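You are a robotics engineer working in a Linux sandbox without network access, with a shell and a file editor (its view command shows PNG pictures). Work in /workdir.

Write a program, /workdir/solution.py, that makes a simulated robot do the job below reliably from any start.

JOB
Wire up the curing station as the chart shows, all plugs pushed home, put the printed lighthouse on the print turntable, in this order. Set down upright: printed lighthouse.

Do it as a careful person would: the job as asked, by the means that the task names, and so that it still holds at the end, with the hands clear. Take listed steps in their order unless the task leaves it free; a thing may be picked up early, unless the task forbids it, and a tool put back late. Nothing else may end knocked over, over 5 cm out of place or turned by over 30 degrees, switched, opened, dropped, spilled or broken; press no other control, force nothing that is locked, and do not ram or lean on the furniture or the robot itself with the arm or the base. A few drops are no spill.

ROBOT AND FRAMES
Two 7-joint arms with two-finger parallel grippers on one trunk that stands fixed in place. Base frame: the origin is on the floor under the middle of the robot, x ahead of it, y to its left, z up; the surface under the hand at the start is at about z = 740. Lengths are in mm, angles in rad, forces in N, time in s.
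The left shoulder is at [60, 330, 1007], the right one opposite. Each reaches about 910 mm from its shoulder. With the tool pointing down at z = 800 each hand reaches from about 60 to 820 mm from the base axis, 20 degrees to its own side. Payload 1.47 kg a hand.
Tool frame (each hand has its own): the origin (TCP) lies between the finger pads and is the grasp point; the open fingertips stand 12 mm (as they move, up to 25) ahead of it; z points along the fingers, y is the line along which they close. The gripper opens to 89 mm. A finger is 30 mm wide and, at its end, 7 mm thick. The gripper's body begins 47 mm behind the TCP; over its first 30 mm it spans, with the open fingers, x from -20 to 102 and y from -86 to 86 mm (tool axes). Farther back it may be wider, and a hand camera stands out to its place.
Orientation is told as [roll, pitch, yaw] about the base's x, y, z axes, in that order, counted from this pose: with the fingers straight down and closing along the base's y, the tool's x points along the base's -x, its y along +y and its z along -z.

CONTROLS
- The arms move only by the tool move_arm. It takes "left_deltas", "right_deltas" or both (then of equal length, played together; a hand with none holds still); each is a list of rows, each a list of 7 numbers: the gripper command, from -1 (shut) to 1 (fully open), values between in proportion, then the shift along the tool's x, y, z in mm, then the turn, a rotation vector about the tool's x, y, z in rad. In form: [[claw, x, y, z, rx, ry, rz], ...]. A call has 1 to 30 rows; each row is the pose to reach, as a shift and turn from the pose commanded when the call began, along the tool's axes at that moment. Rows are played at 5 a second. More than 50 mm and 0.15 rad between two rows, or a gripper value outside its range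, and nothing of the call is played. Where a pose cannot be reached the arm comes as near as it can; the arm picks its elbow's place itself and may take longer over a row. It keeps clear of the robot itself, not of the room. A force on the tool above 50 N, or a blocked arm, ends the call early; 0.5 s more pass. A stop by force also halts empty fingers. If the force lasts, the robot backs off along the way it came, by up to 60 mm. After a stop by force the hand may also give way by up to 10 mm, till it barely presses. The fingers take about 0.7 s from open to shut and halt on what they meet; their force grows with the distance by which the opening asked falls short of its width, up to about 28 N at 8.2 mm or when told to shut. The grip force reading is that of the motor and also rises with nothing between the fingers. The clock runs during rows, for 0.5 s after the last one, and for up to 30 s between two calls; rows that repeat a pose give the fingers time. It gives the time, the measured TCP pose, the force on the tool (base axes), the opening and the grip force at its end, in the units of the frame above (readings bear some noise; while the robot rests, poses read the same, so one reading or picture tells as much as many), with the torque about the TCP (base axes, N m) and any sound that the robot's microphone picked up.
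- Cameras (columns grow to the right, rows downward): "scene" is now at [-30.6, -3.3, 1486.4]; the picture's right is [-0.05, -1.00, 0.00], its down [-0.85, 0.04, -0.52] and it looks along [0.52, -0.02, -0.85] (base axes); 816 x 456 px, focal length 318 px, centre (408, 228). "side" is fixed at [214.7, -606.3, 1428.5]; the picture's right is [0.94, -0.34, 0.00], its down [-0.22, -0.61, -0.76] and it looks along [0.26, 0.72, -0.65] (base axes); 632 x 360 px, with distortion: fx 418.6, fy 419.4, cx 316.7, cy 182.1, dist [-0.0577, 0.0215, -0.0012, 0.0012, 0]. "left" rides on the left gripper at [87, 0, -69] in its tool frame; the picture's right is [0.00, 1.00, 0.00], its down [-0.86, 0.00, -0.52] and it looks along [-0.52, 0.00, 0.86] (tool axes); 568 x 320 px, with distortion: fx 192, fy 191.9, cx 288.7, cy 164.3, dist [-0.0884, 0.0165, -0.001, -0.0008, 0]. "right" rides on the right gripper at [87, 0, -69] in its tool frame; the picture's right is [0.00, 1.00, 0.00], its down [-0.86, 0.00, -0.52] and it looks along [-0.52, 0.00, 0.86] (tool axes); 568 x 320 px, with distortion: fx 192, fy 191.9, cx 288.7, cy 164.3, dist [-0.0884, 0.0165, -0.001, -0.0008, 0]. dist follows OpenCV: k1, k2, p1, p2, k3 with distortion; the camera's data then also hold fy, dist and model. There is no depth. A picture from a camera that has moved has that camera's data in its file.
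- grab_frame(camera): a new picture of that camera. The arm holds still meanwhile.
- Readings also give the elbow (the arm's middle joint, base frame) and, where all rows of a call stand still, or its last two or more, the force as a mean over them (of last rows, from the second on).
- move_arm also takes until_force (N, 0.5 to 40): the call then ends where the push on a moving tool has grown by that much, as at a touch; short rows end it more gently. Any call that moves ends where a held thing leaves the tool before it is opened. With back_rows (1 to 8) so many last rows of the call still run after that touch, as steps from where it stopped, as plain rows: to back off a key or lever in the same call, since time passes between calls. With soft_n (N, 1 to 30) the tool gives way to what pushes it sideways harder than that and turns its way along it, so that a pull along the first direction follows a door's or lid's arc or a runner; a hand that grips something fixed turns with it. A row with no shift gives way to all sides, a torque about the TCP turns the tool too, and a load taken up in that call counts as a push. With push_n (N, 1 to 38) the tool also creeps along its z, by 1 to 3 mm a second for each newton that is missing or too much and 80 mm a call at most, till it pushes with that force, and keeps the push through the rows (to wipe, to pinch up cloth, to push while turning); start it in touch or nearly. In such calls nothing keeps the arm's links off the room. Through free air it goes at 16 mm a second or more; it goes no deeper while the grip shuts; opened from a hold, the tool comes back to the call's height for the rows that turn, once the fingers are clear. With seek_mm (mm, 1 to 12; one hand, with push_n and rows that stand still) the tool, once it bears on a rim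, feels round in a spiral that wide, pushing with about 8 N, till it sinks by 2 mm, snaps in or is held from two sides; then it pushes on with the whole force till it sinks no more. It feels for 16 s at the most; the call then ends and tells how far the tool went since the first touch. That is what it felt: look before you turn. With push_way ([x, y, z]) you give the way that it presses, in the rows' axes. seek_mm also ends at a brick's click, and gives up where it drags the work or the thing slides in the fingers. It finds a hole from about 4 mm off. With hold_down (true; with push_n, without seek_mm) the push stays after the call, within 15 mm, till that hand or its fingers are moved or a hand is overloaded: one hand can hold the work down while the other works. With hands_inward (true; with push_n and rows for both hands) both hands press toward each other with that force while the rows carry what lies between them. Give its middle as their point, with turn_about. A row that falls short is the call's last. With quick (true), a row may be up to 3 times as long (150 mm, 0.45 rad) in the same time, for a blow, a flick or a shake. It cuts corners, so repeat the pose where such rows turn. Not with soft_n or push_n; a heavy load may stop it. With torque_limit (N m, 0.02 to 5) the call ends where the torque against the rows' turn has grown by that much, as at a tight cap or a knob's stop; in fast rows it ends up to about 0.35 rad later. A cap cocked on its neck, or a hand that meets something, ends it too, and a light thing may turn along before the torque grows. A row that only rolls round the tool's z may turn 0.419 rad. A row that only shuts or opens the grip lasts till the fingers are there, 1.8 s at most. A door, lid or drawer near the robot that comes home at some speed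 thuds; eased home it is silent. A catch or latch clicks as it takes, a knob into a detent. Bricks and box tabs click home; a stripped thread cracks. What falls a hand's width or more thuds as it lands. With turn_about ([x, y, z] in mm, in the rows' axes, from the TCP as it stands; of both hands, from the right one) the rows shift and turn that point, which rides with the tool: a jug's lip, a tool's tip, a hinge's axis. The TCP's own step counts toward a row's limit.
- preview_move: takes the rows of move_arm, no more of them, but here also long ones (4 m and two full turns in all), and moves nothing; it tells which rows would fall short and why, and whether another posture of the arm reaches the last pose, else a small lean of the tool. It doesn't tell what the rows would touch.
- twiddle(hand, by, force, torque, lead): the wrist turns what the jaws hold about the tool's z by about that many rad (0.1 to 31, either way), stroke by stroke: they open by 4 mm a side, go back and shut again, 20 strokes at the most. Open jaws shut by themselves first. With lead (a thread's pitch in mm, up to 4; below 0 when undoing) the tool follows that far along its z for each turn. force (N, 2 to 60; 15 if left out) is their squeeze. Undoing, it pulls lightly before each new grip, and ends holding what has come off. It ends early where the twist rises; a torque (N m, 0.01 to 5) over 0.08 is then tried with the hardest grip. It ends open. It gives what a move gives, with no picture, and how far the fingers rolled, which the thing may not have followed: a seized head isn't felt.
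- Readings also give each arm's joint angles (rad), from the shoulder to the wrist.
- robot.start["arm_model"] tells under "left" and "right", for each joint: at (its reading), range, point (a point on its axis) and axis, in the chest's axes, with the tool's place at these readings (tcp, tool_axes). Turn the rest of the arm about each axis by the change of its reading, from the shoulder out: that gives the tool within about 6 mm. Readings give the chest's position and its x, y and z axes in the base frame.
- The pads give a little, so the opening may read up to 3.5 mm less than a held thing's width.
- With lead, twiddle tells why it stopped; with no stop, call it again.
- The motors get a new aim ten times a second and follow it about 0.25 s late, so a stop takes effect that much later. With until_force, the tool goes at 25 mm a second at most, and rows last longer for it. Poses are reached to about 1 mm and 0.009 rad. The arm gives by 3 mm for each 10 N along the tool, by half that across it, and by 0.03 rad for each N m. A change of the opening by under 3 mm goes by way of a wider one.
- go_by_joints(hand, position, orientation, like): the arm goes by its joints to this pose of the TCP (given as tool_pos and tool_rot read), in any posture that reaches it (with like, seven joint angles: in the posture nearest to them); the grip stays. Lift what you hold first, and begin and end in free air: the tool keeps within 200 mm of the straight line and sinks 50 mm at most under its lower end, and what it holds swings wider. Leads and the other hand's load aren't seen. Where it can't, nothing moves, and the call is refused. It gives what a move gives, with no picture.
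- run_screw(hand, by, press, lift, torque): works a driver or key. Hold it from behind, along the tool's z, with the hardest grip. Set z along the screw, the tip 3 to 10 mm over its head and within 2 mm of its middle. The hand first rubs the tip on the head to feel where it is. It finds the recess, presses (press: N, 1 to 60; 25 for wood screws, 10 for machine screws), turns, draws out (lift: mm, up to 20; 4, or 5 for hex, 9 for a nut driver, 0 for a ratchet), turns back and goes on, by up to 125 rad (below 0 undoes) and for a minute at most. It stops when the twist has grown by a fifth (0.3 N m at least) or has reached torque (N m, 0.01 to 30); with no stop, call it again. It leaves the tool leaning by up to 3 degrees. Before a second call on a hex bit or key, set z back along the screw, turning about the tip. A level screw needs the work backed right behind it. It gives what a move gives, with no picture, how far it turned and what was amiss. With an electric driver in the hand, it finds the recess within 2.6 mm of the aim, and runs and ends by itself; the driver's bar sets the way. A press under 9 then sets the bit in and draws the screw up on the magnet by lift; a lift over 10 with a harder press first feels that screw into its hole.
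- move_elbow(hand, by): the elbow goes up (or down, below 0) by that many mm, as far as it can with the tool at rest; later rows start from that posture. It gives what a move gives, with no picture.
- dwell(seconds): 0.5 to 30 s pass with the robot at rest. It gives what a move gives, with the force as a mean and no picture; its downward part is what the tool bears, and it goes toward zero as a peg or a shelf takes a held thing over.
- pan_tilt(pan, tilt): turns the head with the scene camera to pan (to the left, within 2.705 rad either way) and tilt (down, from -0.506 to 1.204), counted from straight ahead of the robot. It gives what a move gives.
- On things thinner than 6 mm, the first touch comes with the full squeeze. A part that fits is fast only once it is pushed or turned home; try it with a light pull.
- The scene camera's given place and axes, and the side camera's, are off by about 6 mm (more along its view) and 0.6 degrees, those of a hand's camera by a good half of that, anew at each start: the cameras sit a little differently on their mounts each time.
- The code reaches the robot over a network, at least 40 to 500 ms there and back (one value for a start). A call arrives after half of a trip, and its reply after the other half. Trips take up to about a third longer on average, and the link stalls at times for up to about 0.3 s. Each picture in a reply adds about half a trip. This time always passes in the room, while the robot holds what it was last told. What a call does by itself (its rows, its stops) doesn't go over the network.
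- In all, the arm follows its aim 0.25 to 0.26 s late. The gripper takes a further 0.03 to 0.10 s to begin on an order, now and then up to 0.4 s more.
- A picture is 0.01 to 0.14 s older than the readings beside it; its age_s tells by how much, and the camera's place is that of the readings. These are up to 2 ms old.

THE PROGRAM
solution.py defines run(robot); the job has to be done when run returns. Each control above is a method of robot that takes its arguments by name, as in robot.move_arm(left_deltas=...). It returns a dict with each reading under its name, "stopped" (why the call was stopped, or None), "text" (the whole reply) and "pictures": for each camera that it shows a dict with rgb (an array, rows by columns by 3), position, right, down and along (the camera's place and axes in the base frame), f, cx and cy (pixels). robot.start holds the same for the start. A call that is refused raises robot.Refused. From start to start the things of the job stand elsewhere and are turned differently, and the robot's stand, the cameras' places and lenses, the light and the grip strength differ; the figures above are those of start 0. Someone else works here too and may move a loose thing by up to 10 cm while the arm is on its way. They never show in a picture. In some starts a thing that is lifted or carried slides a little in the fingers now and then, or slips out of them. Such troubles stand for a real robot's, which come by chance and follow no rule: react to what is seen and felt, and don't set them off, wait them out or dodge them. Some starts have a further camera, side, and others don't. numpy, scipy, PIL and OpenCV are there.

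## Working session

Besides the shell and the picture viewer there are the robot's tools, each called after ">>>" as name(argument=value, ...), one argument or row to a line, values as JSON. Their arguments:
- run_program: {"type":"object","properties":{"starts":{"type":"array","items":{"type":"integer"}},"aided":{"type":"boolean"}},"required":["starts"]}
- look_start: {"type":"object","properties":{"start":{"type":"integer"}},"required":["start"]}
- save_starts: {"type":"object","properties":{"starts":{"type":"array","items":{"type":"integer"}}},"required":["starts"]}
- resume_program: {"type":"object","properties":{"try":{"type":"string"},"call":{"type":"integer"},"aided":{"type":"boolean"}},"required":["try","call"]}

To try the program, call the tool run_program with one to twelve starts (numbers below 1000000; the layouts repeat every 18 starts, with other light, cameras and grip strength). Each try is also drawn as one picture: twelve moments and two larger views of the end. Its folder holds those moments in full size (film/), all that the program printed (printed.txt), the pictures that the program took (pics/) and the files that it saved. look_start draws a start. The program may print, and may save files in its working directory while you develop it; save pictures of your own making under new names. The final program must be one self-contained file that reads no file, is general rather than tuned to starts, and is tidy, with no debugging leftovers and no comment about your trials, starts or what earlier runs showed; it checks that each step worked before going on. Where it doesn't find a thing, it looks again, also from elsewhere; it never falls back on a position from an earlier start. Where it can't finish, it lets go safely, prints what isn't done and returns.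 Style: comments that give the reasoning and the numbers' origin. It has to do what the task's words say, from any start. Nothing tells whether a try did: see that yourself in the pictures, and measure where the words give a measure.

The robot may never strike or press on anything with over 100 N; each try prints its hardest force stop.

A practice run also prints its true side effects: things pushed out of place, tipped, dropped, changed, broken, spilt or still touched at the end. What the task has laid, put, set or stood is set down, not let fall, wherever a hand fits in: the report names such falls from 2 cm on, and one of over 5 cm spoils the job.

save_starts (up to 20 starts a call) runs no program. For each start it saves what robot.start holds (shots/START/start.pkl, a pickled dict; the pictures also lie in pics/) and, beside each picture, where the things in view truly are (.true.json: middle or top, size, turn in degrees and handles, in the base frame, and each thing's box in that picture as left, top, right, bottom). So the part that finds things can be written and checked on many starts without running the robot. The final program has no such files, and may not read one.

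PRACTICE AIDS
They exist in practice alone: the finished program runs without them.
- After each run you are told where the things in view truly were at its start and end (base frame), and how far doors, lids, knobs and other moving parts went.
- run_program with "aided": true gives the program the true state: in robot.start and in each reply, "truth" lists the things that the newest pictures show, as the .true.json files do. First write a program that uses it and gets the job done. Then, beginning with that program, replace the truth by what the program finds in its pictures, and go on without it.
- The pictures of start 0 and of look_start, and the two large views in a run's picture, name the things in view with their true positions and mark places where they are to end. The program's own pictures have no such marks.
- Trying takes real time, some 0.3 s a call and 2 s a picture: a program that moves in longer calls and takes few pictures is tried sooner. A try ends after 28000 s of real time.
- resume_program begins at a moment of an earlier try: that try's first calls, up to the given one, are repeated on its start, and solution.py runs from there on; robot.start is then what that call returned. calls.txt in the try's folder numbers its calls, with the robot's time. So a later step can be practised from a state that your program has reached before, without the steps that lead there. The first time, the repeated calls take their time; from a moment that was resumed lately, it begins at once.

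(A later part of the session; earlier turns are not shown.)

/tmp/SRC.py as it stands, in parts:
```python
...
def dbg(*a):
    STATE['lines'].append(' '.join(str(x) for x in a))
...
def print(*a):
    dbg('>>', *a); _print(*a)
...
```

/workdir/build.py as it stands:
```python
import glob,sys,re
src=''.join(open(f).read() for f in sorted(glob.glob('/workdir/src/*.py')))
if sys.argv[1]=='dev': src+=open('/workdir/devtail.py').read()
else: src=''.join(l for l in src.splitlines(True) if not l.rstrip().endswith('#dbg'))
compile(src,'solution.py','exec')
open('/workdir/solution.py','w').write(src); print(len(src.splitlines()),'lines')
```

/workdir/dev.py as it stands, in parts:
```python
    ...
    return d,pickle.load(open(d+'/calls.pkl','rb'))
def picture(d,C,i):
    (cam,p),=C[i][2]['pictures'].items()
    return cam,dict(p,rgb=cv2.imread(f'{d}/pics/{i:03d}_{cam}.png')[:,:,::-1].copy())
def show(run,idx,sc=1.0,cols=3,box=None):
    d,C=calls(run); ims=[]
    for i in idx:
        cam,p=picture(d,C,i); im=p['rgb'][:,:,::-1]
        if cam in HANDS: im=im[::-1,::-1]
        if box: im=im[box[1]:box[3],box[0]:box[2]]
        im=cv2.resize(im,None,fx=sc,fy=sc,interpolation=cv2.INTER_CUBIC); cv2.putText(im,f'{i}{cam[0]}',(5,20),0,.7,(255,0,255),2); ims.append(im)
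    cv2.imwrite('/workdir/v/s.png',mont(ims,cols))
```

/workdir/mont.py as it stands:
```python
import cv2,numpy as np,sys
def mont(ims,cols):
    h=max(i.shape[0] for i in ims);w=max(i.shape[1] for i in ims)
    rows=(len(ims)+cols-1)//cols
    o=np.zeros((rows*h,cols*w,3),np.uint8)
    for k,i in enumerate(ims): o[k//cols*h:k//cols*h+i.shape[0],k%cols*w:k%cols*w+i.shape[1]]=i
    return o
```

View /workdir/v/s.png

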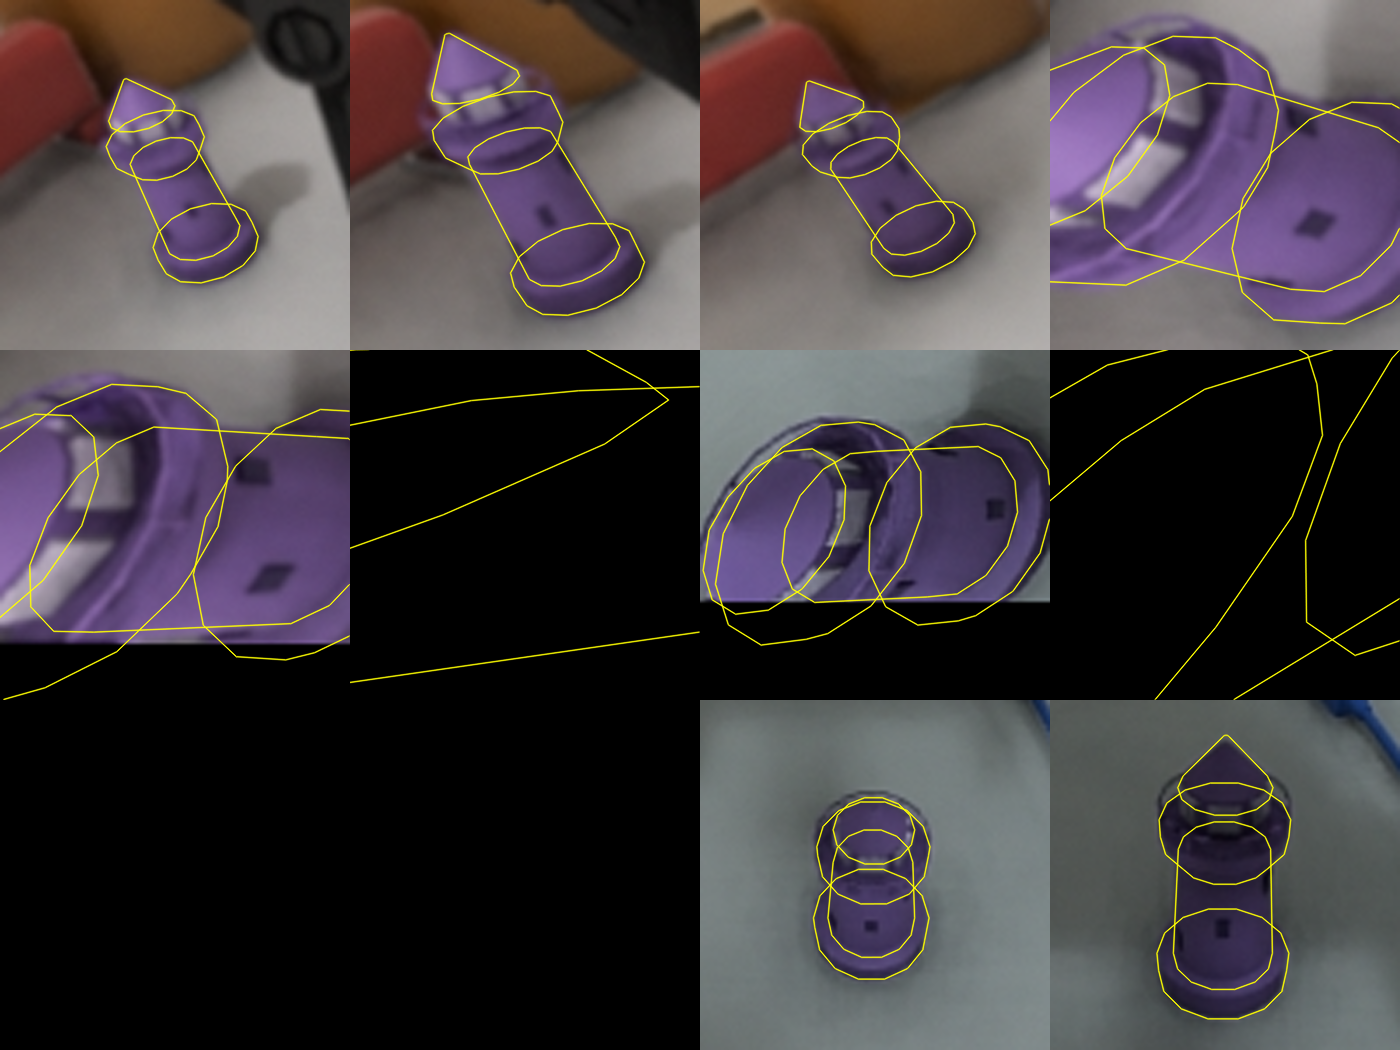

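```bash
cd /workdir; python3 - <<'E'
s=open('dev.py').read()
a=s.index('def picture('); b=s.index('def show(')
s=s[:a]+'''def picture(d,C,i):
    (cam,p),=C[i][2]['pictures'].items()
    files=sorted((f for f in glob.glob(f'{d}/pics/*.png') if not os.path.basename(f).startswith('000')),key=lambda f:int(os.path.basename(f).split('_')[0]))
    order=[k for k,c in enumerate(C) if k and c[2].get('pictures')]
    f=files[len(files)-len(order)+order.index(i)]; assert cam in f,(f,cam)
    return cam,dict(p,rgb=cv2.imread(f)[:,:,::-1].copy())
'''+s[b:]
open('dev.py','w').write(s)
E
cat > ins.py <<'E'
import sys,re,glob
for d in sorted(glob.glob(f'/workdir/runs/{sys.argv[1]}*')):
    L=open(d+'/dbg.txt').read().splitlines(); print('==',d[-12:])
    for i,l in enumerate(L):
        if l.startswith('STEP'): step=l
        if l.startswith('   in hand'):
            if len(sys.argv)>2 and re.search(sys.argv[2],step): continue
            print(step[5:].split(' cost')[0],'|',l[11:],'|',L[i+1].strip()[5:])
            for m in L[i+2:i+9]:
                if 'PIC' in m or m.startswith('>>') or m.startswith('   home'):
                    print('   ',m.strip()[:60]); break
                m=re.sub(r' y-?0 r\d\)',')',m); m=re.sub(r"stopped in row \d+ \(\w+ hand\): (the force on the tool changed by as much as)?",'STOP ',m); m=re.sub(r"gap [\d.]+|\{'until_force.*?\}|\{'push_n.*?\}|the \w+ tool went since the first touch",'',m)
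                print('   ',m.strip()[:150])
E
python3 ins.py 006_start9 'to -290' | head -70; python3 - <<'E'
from dev import *
show('006_start0',[23,39,42,45,49,63],1.3,2)
E
```

```text
== s/006_start9
left red (-159.3 96.7 6.4 y4 r1) to 290.0 | (5.6 0.0 -20.9 y0 r-4) slip (0.5 1.5 -0.0 y0 r0) 0.88 | r(4.8 0.5 -20.6 y0 r-5)
    #50 t82 l to (-35.7 288.5 56.2) -> (-35.5 288.6 55.5) F [0.1, 0.1, -0.5]
    #51 t84 l to (-25.7 288.5 56.2) -> (-28.0 288.5 56.4) F [-2.9, -0.8, -0.8]
    #52 t87 l to (0.0 288.5 56.4) -> (-20.2 288.5 56.2) F [-1.3, -0.3, 0.3]   STOP   {'heard': 'snap'}
    home True depth -1.3
right red (-149.0 35.3 6.9 y-72 r2) to 69.0 | (4.4 0.0 -20.8 y0 r-4) slip (1.3 0.6 -0.0 y0 r-0) 0.91 | r(6.1 -0.2 -20.6 y0 r-4)
    #129 t253 r to (-35.3 68.4 56.2) -> (-36.1 68.2 56.0) F [-0.7, -0.6, -0.8]
    #130 t256 r to (-25.3 68.4 56.2) -> (-27.7 68.6 56.4) F [0.6, -0.2, -0.7]   STOP
    #131 t259 r to (0.3 68.6 56.4) -> (-21.6 68.9 56.5) F [-3.2, -3.4, 0.7]   STOP  {'heard': 'snap'}
    home True depth 0.5
left green (-119.6 -172.1 6.0 y-6 r1) to 23.0 | (5.2 0.0 -21.4 y0 r-5) slip (-0.7 1.5 0.0 y0 r-0) 0.93 | g(4.8 1.2 -21.3 y-0 r-5)
    #147 t285 l to (-34.2 21.5 56.7) -> (-34.0 20.9 56.3) F [-0.3, -0.3, -0.4]
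    #148 t287 l to (-24.2 21.5 56.7) -> (-26.8 21.3 56.6) F [0.7, 0.1, -0.6]   STOP  w
    #149 t290 l to (1.2 21.3 56.6) -> (-21.0 21.4 56.8) F [-1.6, 1.2, -1.0]   STOP   {'heard': 'snap'}
    home True depth 1.0
right green (-114.5 -238.7 7.1 y-60 r4) to -170.0 | (0.3 -0.0 -27.0 y0 r-4) slip (-0.5 0.9 0.0 y-0 r-0) 0.92 | g(-0.3 0.2 -25.7 y-0 r1)
    #171 t324 r to (-29.9 -170.9 62.7) -> (-57.5 -169.5 54.9) F [-2.1, -0.3, -0.8]   STOP the force on the tool passed its limit at 55
    >> Trying anew: stopped in row 3 (right hand): the force on 
right green (-76.9 -175.8 6.0 y-35 r2) to -170.0 | (4.4 0.0 -21.1 y0 r-5) slip (0.4 0.5 0.0 y0 r0) 0.9 | g(4.8 -0.4 -21.3 y0 r-6)
    #189 t352 r to (-34.5 -170.5 56.5) -> (-34.1 -169.3 57.4) F [0.5, 0.2, 0.5]
    #190 t355 r to (-24.5 -170.5 56.5) -> (-27.3 -170.6 56.4) F [-5.2, 2.0, 3.0]
    #191 t358 r to (0.7 -170.6 56.4) -> (-20.1 -170.2 55.8) F [-3.4, 0.7, 2.2]   STOP  {'heard': 'snap'}
    home True depth -0.0
left blue (-107.5 157.8 6.3 y-21 r0) to -23.0 | (4.1 0.0 -21.2 y0 r-5) slip (0.2 1.1 0.0 y0 r0) 0.92 | b(5.2 0.4 -22.0 y1 r-5)
    #207 t383 l to (-34.1 -24.1 56.6) -> (-35.2 -24.0 56.2) F [-0.7, 0.7, -0.5]
    #208 t386 l to (-24.1 -24.1 56.6) -> (-27.2 -24.4 56.9) F [-0.6, -0.8, -0.3]   STOP  w
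    SEEK
    #209 t392 l to (-27.2 -24.4 56.9) -> (-20.4 -24.2 57.8 y-1 r3) F [-0.4, -0.6, -0.7]   STOP it sank and bears again, or is held from two  {'': [6.1, 0.
    >> Trying anew: stopped in row 1 (left hand): it sank and be
right blue (-80.5 -34.9 9.8 y-54 r-8) to -23.0 | (6.9 0.0 -18.8 y0 r-5) slip (1.0 0.7 -0.0 y-0 r0) 0.92 | b(8.6 -0.2 -19.2 y0 r-4)
    #247 t460 r to (-37.5 -23.7 54.0) -> (-38.5 -24.0 53.6) F [-0.2, 0.7, -0.5]
    #248 t462 r to (-27.5 -23.7 54.0) -> (-33.4 -23.4 54.9) F [0.0, -0.5, 1.0]   STOP
    SEEK
    #249 t466 r to (-33.4 -23.4 54.9) -> (-23.9 -23.3 55.6) F [-0.5, 0.9, -0.2]   STOP it sank and bears again, or is held from two {'': [6.4, 0.2, 0.9], 
    >> Trying anew: stopped in row 1 (right hand): it sank and b
right blue (-72.8 -37.7 10.7 y-46 r-7) to -23.0 | (7.6 0.0 -19.1 y0 r-4) slip (1.4 0.6 -0.0 y0 r-0) 0.92 | b(9.8 -0.3 -19.3 y0 r-3)
    #287 t537 r to (-38.5 -23.6 54.2) -> (-38.1 -24.2 52.9) F [0.1, 0.2, -0.2]
    #288 t540 r to (-28.5 -23.6 54.2) -> (-30.8 -23.5 55.2) F [-6.3, -1.5, 2.3]
    #289 t543 r to (-2.8 -23.5 55.2) -> (-24.0 -23.2 53.0) F [-3.6, -0.4, 0.0]   STOP  {'heard': 'snap'}
    home True depth -0.2
left yellow (-124.9 9.6 7.3 y65 r1) to -69.0 | (13.7 0.0 -21.6 y0 r-4) slip (0.6 1.2 -0.0 y-0 r-0) 0.9 | y(16.4 0.7 -23.1 y1 r-7)
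    #347 t654 l to (-43.9 -70.2 56.3) -> (-45.0 -70.4 56.3) F [-0.4, 0.9, -0.2]
    #348 t657 l to (-33.9 -70.2 56.3) -> (-37.5 -70.6 57.3) F [-0.4, -0.7, -0.5]   STOP  w
    SEEK
    #349 t664 l to (-37.5 -70.6 57.3) -> (-31.2 -71.6 58.8) F [-0.1, -0.5, -1.2]   STOP it sank and bears again, or is held from two  {'': [5.7, -1.1, 1.4
    >> Trying anew: stopped in row 1 (left hand): it sank and be
right yellow (-71.3 -70.1 6.7 y8 r2) to -69.0 | (4.9 0.0 -21.1 y0 r-5) slip (0.3 0.6 0.0 y-0 r-0) 0.92 | y(5.2 -0.2 -21.0 y0 r-5)
    #367 t689 r to (-34.9 -69.6 56.4) -> (-34.4 -69.5 56.1) F [0.5, -0.2, -0.7]
    #368 t692 r to (-24.9 -69.6 56.4) -> (-27.0 -69.6 56.3) F [-5.8, -1.4, 2.0]
    #369 t694 r to (1.0 -69.6 56.3) -> (-20.7 -69.4 56.1) F [-3.4, 0.3, 1.8]   STOP  {'heard': 'snap'}
    home True depth 0.1
```

View /workdir/v/s.png

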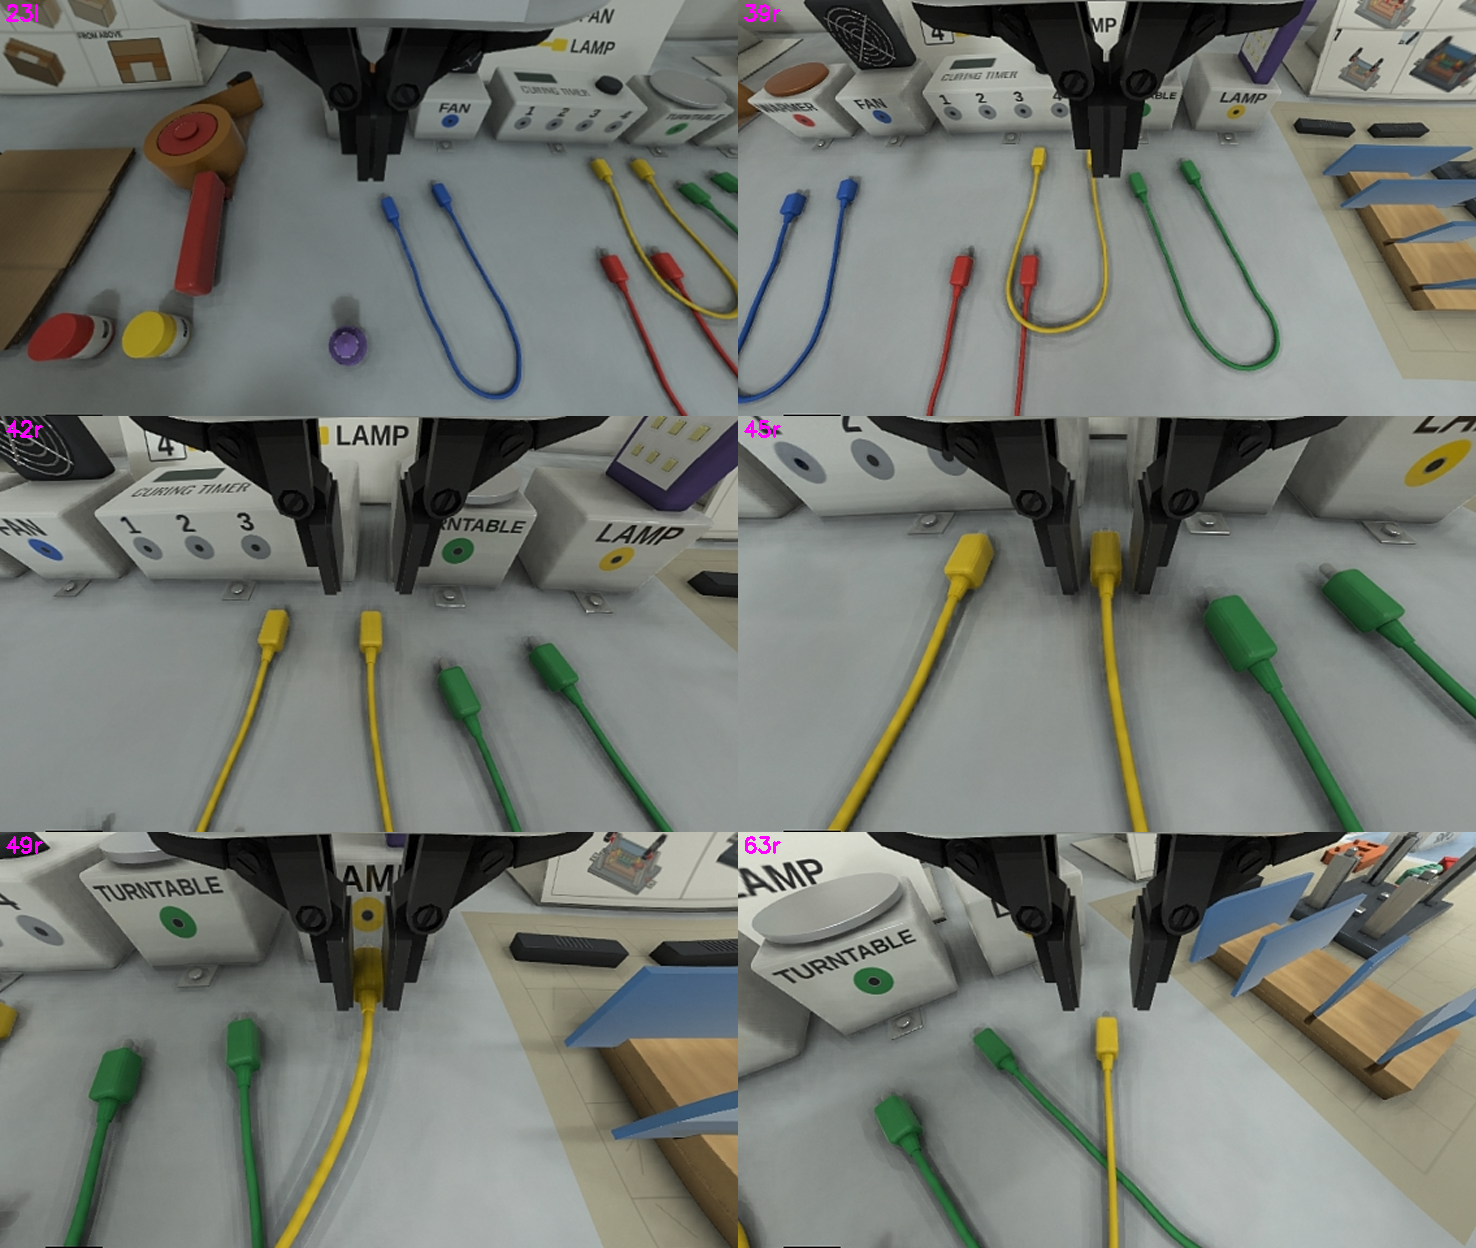

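```bash
cd /workdir && wc -l src/*.py devtail.py build.py dev.py ins.py && cat src/a_head.py src/b_view.py
```

```text
   92 src/a_head.py
  107 src/b_view.py
  130 src/c_station.py
  105 src/d_shapes.py
  108 src/e_bench.py
   87 src/f_grasp.py
   89 src/g_arms.py
  351 src/h_job.py
  130 src/i_tower.py
   59 devtail.py
    6 build.py
   34 dev.py
   13 ins.py
 1311 total
"""Wire the curing station as its chart shows, then stand the lighthouse on the turntable."""
import itertools

import cv2
import numpy as np
from scipy import ndimage
from scipy.optimize import least_squares
from scipy.spatial.transform import Rotation

# ---------------------------------------------------------------- the bench and its things (mm)
# The station's boxes are screwed down in one row.  All work is planned in the station's frame:
# origin on the bench under the middle of the timer's front, x into the boxes, y along the row.
# Sizes were measured by triangulation with the hand cameras.
BENCH_Z = 740.0                                 # in the base frame; the sockets refine it
RING_Z, PIN_Z = 35.2, 35.8                      # height of a socket's ring and of a seated plug
PORT_Y = (69.0, 23.0, -23.0, -69.0)             # timer ports 1 to 4
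DEVICE_Y = (290.0, 170.0, -170.0, -290.0)       # the devices' sockets
SOCKET_Y = PORT_Y + DEVICE_Y
RING_RADIUS, HOLE_RADIUS = 11.0, 3.4

# Hue (degrees), chroma (against the white-balanced bench) and allowed hue error of each colour.
# Red and yellow get a narrow gate because the wood of the bench's edge lies between them.
COLOURS = {'red': (2, 0.68, 14), 'yellow': (48, 0.82, 11), 'green': (132, 0.35, 30),
           'blue': (-138, 0.55, 20), 'purple': (-95, 0.30, 17)}
LEADS = ('red', 'yellow', 'green', 'blue')
HANDS = ('left', 'right')
SIDE = {'left': 1.0, 'right': -1.0}
TOOL_DOWN = np.diag([-1.0, 1.0, -1.0])          # tool axes at roll = pitch = yaw = 0
AHEAD, LEFT, UP = np.eye(3)


class Trouble(Exception):
    """A step did not work out; the caller looks again and tries anew."""


def turned(rotvec):
    return Rotation.from_rotvec(rotvec).as_matrix()


def euler(roll, pitch, yaw):
    return Rotation.from_euler('xyz', [roll, pitch, yaw]).as_matrix()


def heading(yaw):
    return np.array([np.cos(yaw), np.sin(yaw), 0.0])


def wrap(angle):
    return (angle + np.pi) % (2 * np.pi) - np.pi


def norm(vector):
    return float(np.linalg.norm(vector))


class Frame:
    """A place with three axes (the columns of a matrix)."""

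    def __init__(self, place=np.zeros(3), axes=np.eye(3)):
        self.place, self.axes = np.array(place, float), axes

    def outer(self, points):
        """Points given in this frame, told in the frame that it stands in."""
        return self.place + np.asarray(points) @ self.axes.T

    def inner(self, points):
        return (np.asarray(points) - self.place) @ self.axes

    def carry(self, frame):
        return Frame(self.outer(frame.place), self.axes @ frame.axes)

    def relate(self, frame):
        return Frame(self.inner(frame.place), self.axes.T @ frame.axes)

    def nudged(self, step):
        """This frame shifted and turned (rotation vector) along its own axes."""
        return self.carry(Frame(step[:3], turned(step[3:])))

    @property
    def yaw(self):
        return float(np.arctan2(self.axes[1, 0], self.axes[0, 0]))

    @property
    def rise(self):
        """The angle by which the x axis points above level."""
        return float(np.arcsin(np.clip(self.axes[2, 0], -1, 1)))


def level_frame(x, y, z, yaw):
    return Frame([x, y, z], euler(0.0, 0.0, yaw))


# ---------------------------------------------------------------- pictures
class View:
    """One picture with its camera, told in the station's frame."""

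    def __init__(self, picture, station=Frame(), mount=np.zeros(6)):
        self.rgb = picture['rgb']
        u, _, v = np.linalg.svd(np.array([picture['right'], picture['down'], picture['along']]).T)
        self.given = Frame(picture['position'], u @ v)
        self.focal = np.array([picture['f'], picture.get('fy', picture['f'])], float)
        self.centre = np.array([picture['cx'], picture['cy']], float)
        self.dist = np.array(picture.get('dist', np.zeros(5)), float)
        self._maps = {}
        self.place_in(station, mount)

    def place_in(self, station, mount=np.zeros(6)):
        """The mount (shift, rotation vector) corrects the camera's given pose."""
        self.camera = station.relate(self.given.nudged(mount))

    def project(self, points):
        """Pixels of points; those behind or far beside the camera fall off the picture."""
        local = self.camera.inner(points)
        depth = np.maximum(local[..., 2], 1e-3)
        x, y = np.clip(local[..., 0] / depth, -3, 3), np.clip(local[..., 1] / depth, -3, 3)
        k1, k2, p1, p2, k3 = self.dist
        r2 = x * x + y * y
        gain = 1 + r2 * (k1 + r2 * (k2 + r2 * k3))
        bent = np.stack([x * gain + 2 * p1 * x * y + p2 * (r2 + 2 * x * x),
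                         y * gain + 2 * p2 * x * y + p1 * (r2 + 2 * y * y)], -1)
        return bent * self.focal + self.centre

    def scale_at(self, point):
        """Pixels per mm."""
        return self.focal[0] / max(self.camera.inner(point)[2], 20.0)

    def at_pixels(self, image, pixels, outside=0.0, how=cv2.INTER_LINEAR):
        flat = pixels.reshape(-1, pixels.shape[-2], 2).astype(np.float32)
        values = cv2.remap(image, flat, None, how, borderMode=cv2.BORDER_CONSTANT, borderValue=(outside,) * 3)
        return values.reshape(pixels.shape[:-1] + image.shape[2:])

    def at_points(self, image, points, outside=0.0, how=cv2.INTER_LINEAR):
        return self.at_pixels(image, self.project(points), outside, how)

    @property
    def balanced(self):
        """The picture scaled so that its grey parts (bench, boxes, wall) are about (1, 1, 1)."""
        if 'balanced' not in self._maps:
            rgb = self.rgb.astype(np.float32)
            pixels = rgb[::3, ::3].reshape(-1, 3)
            pixels = pixels[pixels.max(1) > 0.5 * np.percentile(pixels.max(1), 80)]
            white = np.median(pixels, 0)
            for spread in (0.2, 0.08):
                scaled = pixels / white
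                white = np.median(pixels[np.ptp(scaled, axis=1) < spread * scaled.max(1)], 0)
            self._maps['balanced'] = rgb / white
        return self._maps['balanced']

    def colour(self, name):
        """How much of each pixel has this colour: about 1 on a lit plug, 0 on grey and black."""
        if name not in self._maps:
            hue, full, gate = COLOURS[name]
            r, g, b = np.moveaxis(self.balanced, -1, 0)
            along = ((r - (g + b) / 2) + 0.866j * (g - b)) * np.exp(-1j * np.radians(hue))
            # Faint pixels have a noisy hue, so the gate has a little room of its own there.
            excess = np.abs(along.imag) - np.tan(np.radians(gate)) * along.real - 0.02
            share = np.maximum(along.real, 0) / full * np.clip(1 - excess / 0.04, 0, 1)
            self._maps[name] = share.astype(np.float32)
        return self._maps[name]

    def hidden(self, name):
        """1 where a thing of this colour would not show.

        That is behind the black fingers or another colour, and before a device's coloured ring.
        """
        if ('hidden', name) not in self._maps:
            others = np.max([self.colour(other) for other in COLOURS if other != name], 0)
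            cover = (others > 0.3) | ((self.balanced.max(2) < 0.3) & (self.colour(name) < 0.1))
            cover = (ndimage.binary_dilation(cover, np.ones((3, 3))) & (self.colour(name) < 0.5)).astype(np.float32)
            for y in DEVICE_Y:
                self.paint(cover, ring_at(y) + turned_part((0.0, RING_RADIUS + 1.5)), 1.0)
            self._maps['hidden', name] = cover
        return self._maps['hidden', name]

    def paint(self, image, points, value):
        """Fills the outline of the points' hull, and one more pixel around it."""
        if self.camera.inner(points)[:, 2].min() > 20.0:
            outline = cv2.convexHull(np.round(self.project(points)).astype(np.int32))
            cv2.fillConvexPoly(image, outline, value)
            cv2.polylines(image, [outline], True, value, 2)


def grid(origin, row_axis, rows, column_axis, columns):
    """Points origin + row * row_axis + column * column_axis, as an array of rows by columns."""
    return (np.asarray(origin, float) + np.asarray(rows)[:, None, None] * np.asarray(row_axis)
            + np.asarray(columns)[None, :, None] * np.asarray(column_axis))


def peak_of(scores):
    """Row, column (to a fraction of a cell) and height of the highest score."""
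    row, column = np.unravel_index(np.argmax(scores), scores.shape)
    place = [float(row), float(column)]
    for axis, (index, line) in enumerate(((row, scores[:, column]), (column, scores[row]))):
        if 0 < index < len(line) - 1:
            before, here, after = line[index - 1:index + 2]
            place[axis] += 0.5 * (before - after) / min(before - 2 * here + after, -1e-9)
    return place[0], place[1], float(scores[row, column])
```

```bash
cd /workdir && cat src/c_station.py src/d_shapes.py
```

```text
# ---------------------------------------------------------------- the station and its chart
def ring_at(y):
    return np.array([0.0, y, RING_Z])


def find_station(view):
    """The station's frame, roughly, from its four coloured socket rings in a scene picture."""
    step = 3.0
    view.place_in(Frame())
    xs, ys = np.arange(350.0, 900.0, step), np.arange(-750.0, 750.0, step)
    points = grid((BENCH_Z + RING_Z) * UP, AHEAD, xs, LEFT, ys)
    spots = []
    for name in LEADS:
        top = view.at_points(view.colour(name), points)
        spots.append(cv2.GaussianBlur(top, None, 1.5) - 2 * cv2.GaussianBlur(top, None, 7.0))
    spots = ndimage.maximum_filter(np.array(spots), (1, 3, 3))
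    best = (0.0, None)
    for yaw in np.radians(np.arange(-12.0, 12.5, 0.5)):
        slots = np.array([np.roll(spots, (round(y * np.sin(yaw) / step), round(-y * np.cos(yaw) / step)), (1, 2))
                          for y in DEVICE_Y]).clip(0, 0.6)
        # Each slot holds a ring and each colour fills a slot; the weakest of them counts most.
        both = np.concatenate([slots.max(0), slots.max(1)])
        row, column, score = peak_of(cv2.GaussianBlur(both.min(0) + 0.2 * both.mean(0), None, 1.0))
        if score > best[0]:
            best = (score, level_frame(xs[0] + step * row, ys[0] + step * column, BENCH_Z, yaw))
    if best[0] < 0.2:
        raise Trouble('the station is not in sight')
    view.place_in(best[1])
    return best[1]


def read_chart(view):
    """The leads' colours in the order of the chart's rows, which is that of ports 1 to 4."""
    step = 2.0
    # The chart leans behind the boxes; on an upright plane near it each lead is a long level bar.
    points = grid(150.0 * AHEAD, UP, np.arange(310.0, -10.0, -step), LEFT, np.arange(-330.0, 330.0, step))
    rows = {}
    for name in LEADS:
        drawn = ndimage.maximum_filter(view.at_points(view.colour(name), points), (5, 1))
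        bar = ndimage.percentile_filter(drawn, 10, (1, 45))
        row, _, strength = peak_of(cv2.GaussianBlur(bar, None, 2.0))
        if strength < 0.2:
            raise Trouble(f'the chart\'s {name} row is not in sight')
        rows[name] = row * step
    if np.diff(sorted(rows.values())).min() < 20.0:
        raise Trouble('the chart\'s rows cannot be told apart')
    return sorted(LEADS, key=rows.get)


def ring_match(view, depth, low_y, high_y, reach):
    """Likeness to a socket (dark hole, mid-tone ring, white face) over the plane x = depth."""
    step, half = 0.5, 29
    radius = np.hypot(*np.mgrid[-half:half + 1, -half:half + 1]) * step
    pattern = np.clip(radius - HOLE_RADIUS + 0.5, 0, 1) + np.clip(radius - RING_RADIUS + 0.5, 0, 1)
    margin = reach + half * step
    zs, ys = RING_Z + np.arange(-margin, margin + step, step), np.arange(low_y - margin, high_y + margin + step, step)
    front = view.at_points(view.balanced.min(2), grid(depth * AHEAD, UP, zs, LEFT, ys), how=cv2.INTER_CUBIC)
    return cv2.matchTemplate(front, pattern.astype(np.float32), cv2.TM_CCOEFF_NORMED), zs[half:-half], ys[half:-half]


def shift_station(view, station):
    """The rough station moved so that its eight sockets fall on the rings in a hand's picture."""
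    view.place_in(station)
    shifts = np.arange(-36.0, 37.0)
    best = (0.0, None)
    for depth in shifts[::6]:
        scores, _, ys = ring_match(view, depth, min(SOCKET_Y) + shifts[0], max(SOCKET_Y) + shifts[-1], 12.0)
        line = ndimage.maximum_filter1d(np.maximum(scores.max(0) - 0.6, 0), 9)
        total = ndimage.gaussian_filter1d(sum(np.interp(shifts + y, ys, line) for y in SOCKET_Y), 2)
        if total.max() > best[0]:
            best = (total.max(), station.carry(Frame([depth, shifts[total.argmax()], 0.0])))
    if best[0] < 1.0:
        raise Trouble('the sockets are not in sight')
    return best[1]


def rings_seen(view, reach=14.0):
    """Where on the plane of the fronts each socket shows that is clear in the picture."""
    found = {}
    for y in SOCKET_Y:
        scores, zs, ys = ring_match(view, 0.0, y, y, reach)
        row, column, score = peak_of(scores)
        if score > 0.88:
            found[y] = np.array([0.0, np.interp(column, range(len(ys)), ys), np.interp(row, range(len(zs)), zs)])
    return found


def calibrate(views, station):
    """The station's frame and the camera's mount that agree with all sightings by one hand.

    A hand camera's given pose is some mm off.  Views with the hand turned and leaned differently
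    tell that error from the station's place.  Each arm gets its own frame, which takes up the
    errors of that arm.
    """
    sightings = []
    for view in views:
        view.place_in(station)
        found = rings_seen(view)
        if found:
            sightings.append((view, [ring_at(y) for y in found], view.project(list(found.values()))))
    if sum(len(rings) for _, rings, _ in sightings) < 12:
        raise Trouble('too few sockets were seen')
    spread = np.array([4.0] * 3 + [0.007] * 3)      # the stated mounting error, mm and rad

    def misses(x):
        for view in views:
            view.place_in(level_frame(*x[:4]), x[4:] * spread)
        parts = [(view.project(rings) - pixels).ravel() for view, rings, pixels in sightings]
        return np.concatenate(parts + [0.15 * x[4:]])

    start = np.concatenate([station.place, [station.yaw], np.zeros(6)])
    best = least_squares(misses, start, x_scale='jac', loss='soft_l1', f_scale=0.3).x
    if np.median(np.abs(misses(best))) > 0.4:       # px; a right match leaves about 0.1
        raise Trouble('the sightings of the sockets disagree')
    return level_frame(*best[:4]), best[4:] * spread


def ring_colours(views):
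    """Which device socket belongs to each lead: its ring has the lead's colour."""
    angles = np.linspace(0, 2 * np.pi, 16, endpoint=False)[:, None]
    points = np.array([ring_at(y) + 7.5 * (np.cos(angles) * UP + np.sin(angles) * LEFT) for y in DEVICE_Y])
    devices = {}
    for name in LEADS:
        shares = np.max([np.median(v.at_points(v.colour(name), points), 1) for v in views], 0)
        if shares.max() < 0.4:
            raise Trouble(f'no device has a {name} socket')
        devices[name] = DEVICE_Y[int(shares.argmax())]
    return devices


# ---------------------------------------------------------------- shapes fitted to pictures
def rounded_box(half, radius):
    """Points whose hull is a box with rounded edges."""
    ways = [way for way in itertools.product((0, 1), repeat=3) if any(way)]
    corner = np.array([np.array(half) - radius + radius * np.array(way) / norm(way) for way in ways])
    return np.concatenate([corner * signs for signs in itertools.product((-1, 1), repeat=3)])


def turned_part(*profile):
    """Points whose hull is a solid of revolution about x, from pairs of x and radius."""
    angles = np.linspace(0, 2 * np.pi, 14, endpoint=False)
    return np.array([[x, radius * np.cos(a), radius * np.sin(a)] for x, radius in profile for a in angles])


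class Shape:
    """Convex parts in a thing's own frame.  A tail is drawn, but its surroundings are not judged."""

    def __init__(self, parts, tail=()):
        self.parts, self.drawn = list(parts), list(parts) + list(tail)


# A plug's frame: origin in the middle of its body, x towards the pin.  Behind the body come the
# tapered strain relief and the cable.  The grey pin does not show against the bench.
PLUG_HALF_LENGTH, PLUG_HALF_WIDTH, PIN_TIP = 13.0, 7.0, 24.0
PLUG = Shape([rounded_box((PLUG_HALF_LENGTH, PLUG_HALF_WIDTH, PLUG_HALF_WIDTH), 2.0),
              turned_part((-13.0, 4.0), (-24.0, 2.5))], [turned_part((-24.0, 1.8), (-40.0, 1.8))])


# The lighthouse's frame: origin under its base, x up its axis.  Base, tower, gallery and roof.
TOWER = Shape([turned_part((0.0, 16.0), (6.0, 16.0)), turned_part((6.0, 12.0), (36.0, 9.5)),
               turned_part((35.0, 10.0), (39.0, 13.0), (43.0, 13.0)), turned_part((50.0, 9.0), (60.0, 0.5))])
UPRIGHT = euler(0.0, -np.pi / 2, 0.0)


def depth_inside(view, parts, frame, pixels):
    """How many px each pixel lies inside the outline of the parts (below 0: outside)."""
    depths = []
    for part in parts:
        corners = view.project(frame.outer(part))
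        corners = corners[cv2.convexHull(corners.astype(np.float32), returnPoints=False).ravel()]
        edges = np.roll(corners, -1, 0) - corners
        normals = edges[:, ::-1] * (-1, 1) / np.maximum(np.linalg.norm(edges, axis=1), 1e-9)[:, None]
        depths.append((pixels @ normals.T - (corners * normals).sum(1)).min(1))
    return np.max(depths, 0)


class Patch:
    """The pixels of a view on and around a thing, without those where it may be hidden."""

    def __init__(self, view, colour, shape, frame, margin):
        self.view, self.shape = view, shape
        self.scale = view.scale_at(frame.place)
        reach = margin * self.scale + 1.0
        corners = view.project(frame.outer(np.concatenate(shape.parts)))
        size = np.array(view.rgb.shape[1::-1])
        low = np.clip(corners.min(0) - reach, 0, size).astype(int)
        high = np.clip(corners.max(0) + reach + 1, 0, size).astype(int)
        pixels = np.mgrid[low[0]:high[0], low[1]:high[1]].reshape(2, -1).T
        pixels = pixels[view.hidden(colour)[pixels[:, 1], pixels[:, 0]] == 0]
        self.pixels = pixels[depth_inside(view, shape.parts, frame, pixels) > -reach]
        rows, columns = self.pixels[:, 1], self.pixels[:, 0]
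        amount = view.colour(colour)[rows, columns]
        purity = amount / np.maximum(view.balanced[rows, columns].max(1), 0.15)
        lit, pure = np.percentile([amount, purity], 92, axis=1) if len(amount) else (1.0, 1.0)
        # Side faces have about 0.6 of the lit faces' colour; in deep shade only its purity is left.
        self.seen = np.maximum(amount / (0.65 * np.clip(lit, 0.5, 1.1)), (purity / max(pure, 0.8) - 0.5) / 0.35).clip(0, 1)
        self.area = cv2.contourArea(cv2.convexHull(corners.astype(np.float32)))

    def drawn(self, frame):
        depth = depth_inside(self.view, self.shape.drawn, frame, self.pixels)
        return 0.5 + 0.5 * np.tanh((depth + 0.2) / 1.1)     # the lens blurs edges by about 1 px


def likeness(views, colour, shape, frame):
    """Near 1 where the shape is filled with the colour and has none around it in the worst view."""
    scores = []
    for view in views:
        patch = Patch(view, colour, shape, frame, 4.0)
        drawn = patch.drawn(frame)
        if drawn.sum() > 0.3 * patch.area > 0:
            inside, outside = np.maximum(drawn - 0.5, 0), np.maximum(0.2 - drawn, 0)
            scores.append(inside @ patch.seen / (inside.sum() + 1e-9) - 0.7 * outside @ patch.seen / (outside.sum() + 1e-9))
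    return float(min(scores, default=0.0))


def fit_shape(views, colour, shape, start, spread, margins=(6.0, 3.5)):
    """The frame near start whose outline fits the views best.

    spread tells how far it may shift (mm) and turn (rad) along its own axes; 0 holds it.
    """
    free = np.diag(np.array(spread, float))[np.array(spread) > 0]
    found = np.zeros(len(free))
    for margin in margins:
        patches = [Patch(view, colour, shape, start.nudged(found @ free), margin) for view in views]

        def misses(x):
            trial = start.nudged(x @ free)
            return np.concatenate([patch.drawn(trial) - patch.seen for patch in patches] + [0.7 * x])

        # An offset keeps the solver's steps and its first trust region from shrinking near zero.
        found = least_squares(lambda x: misses(x - 1.0), found + 1.0, diff_step=0.01, xtol=2e-3, ftol=1e-3,
                              max_nfev=20).x - 1.0
    return start.nudged(found @ free)
```

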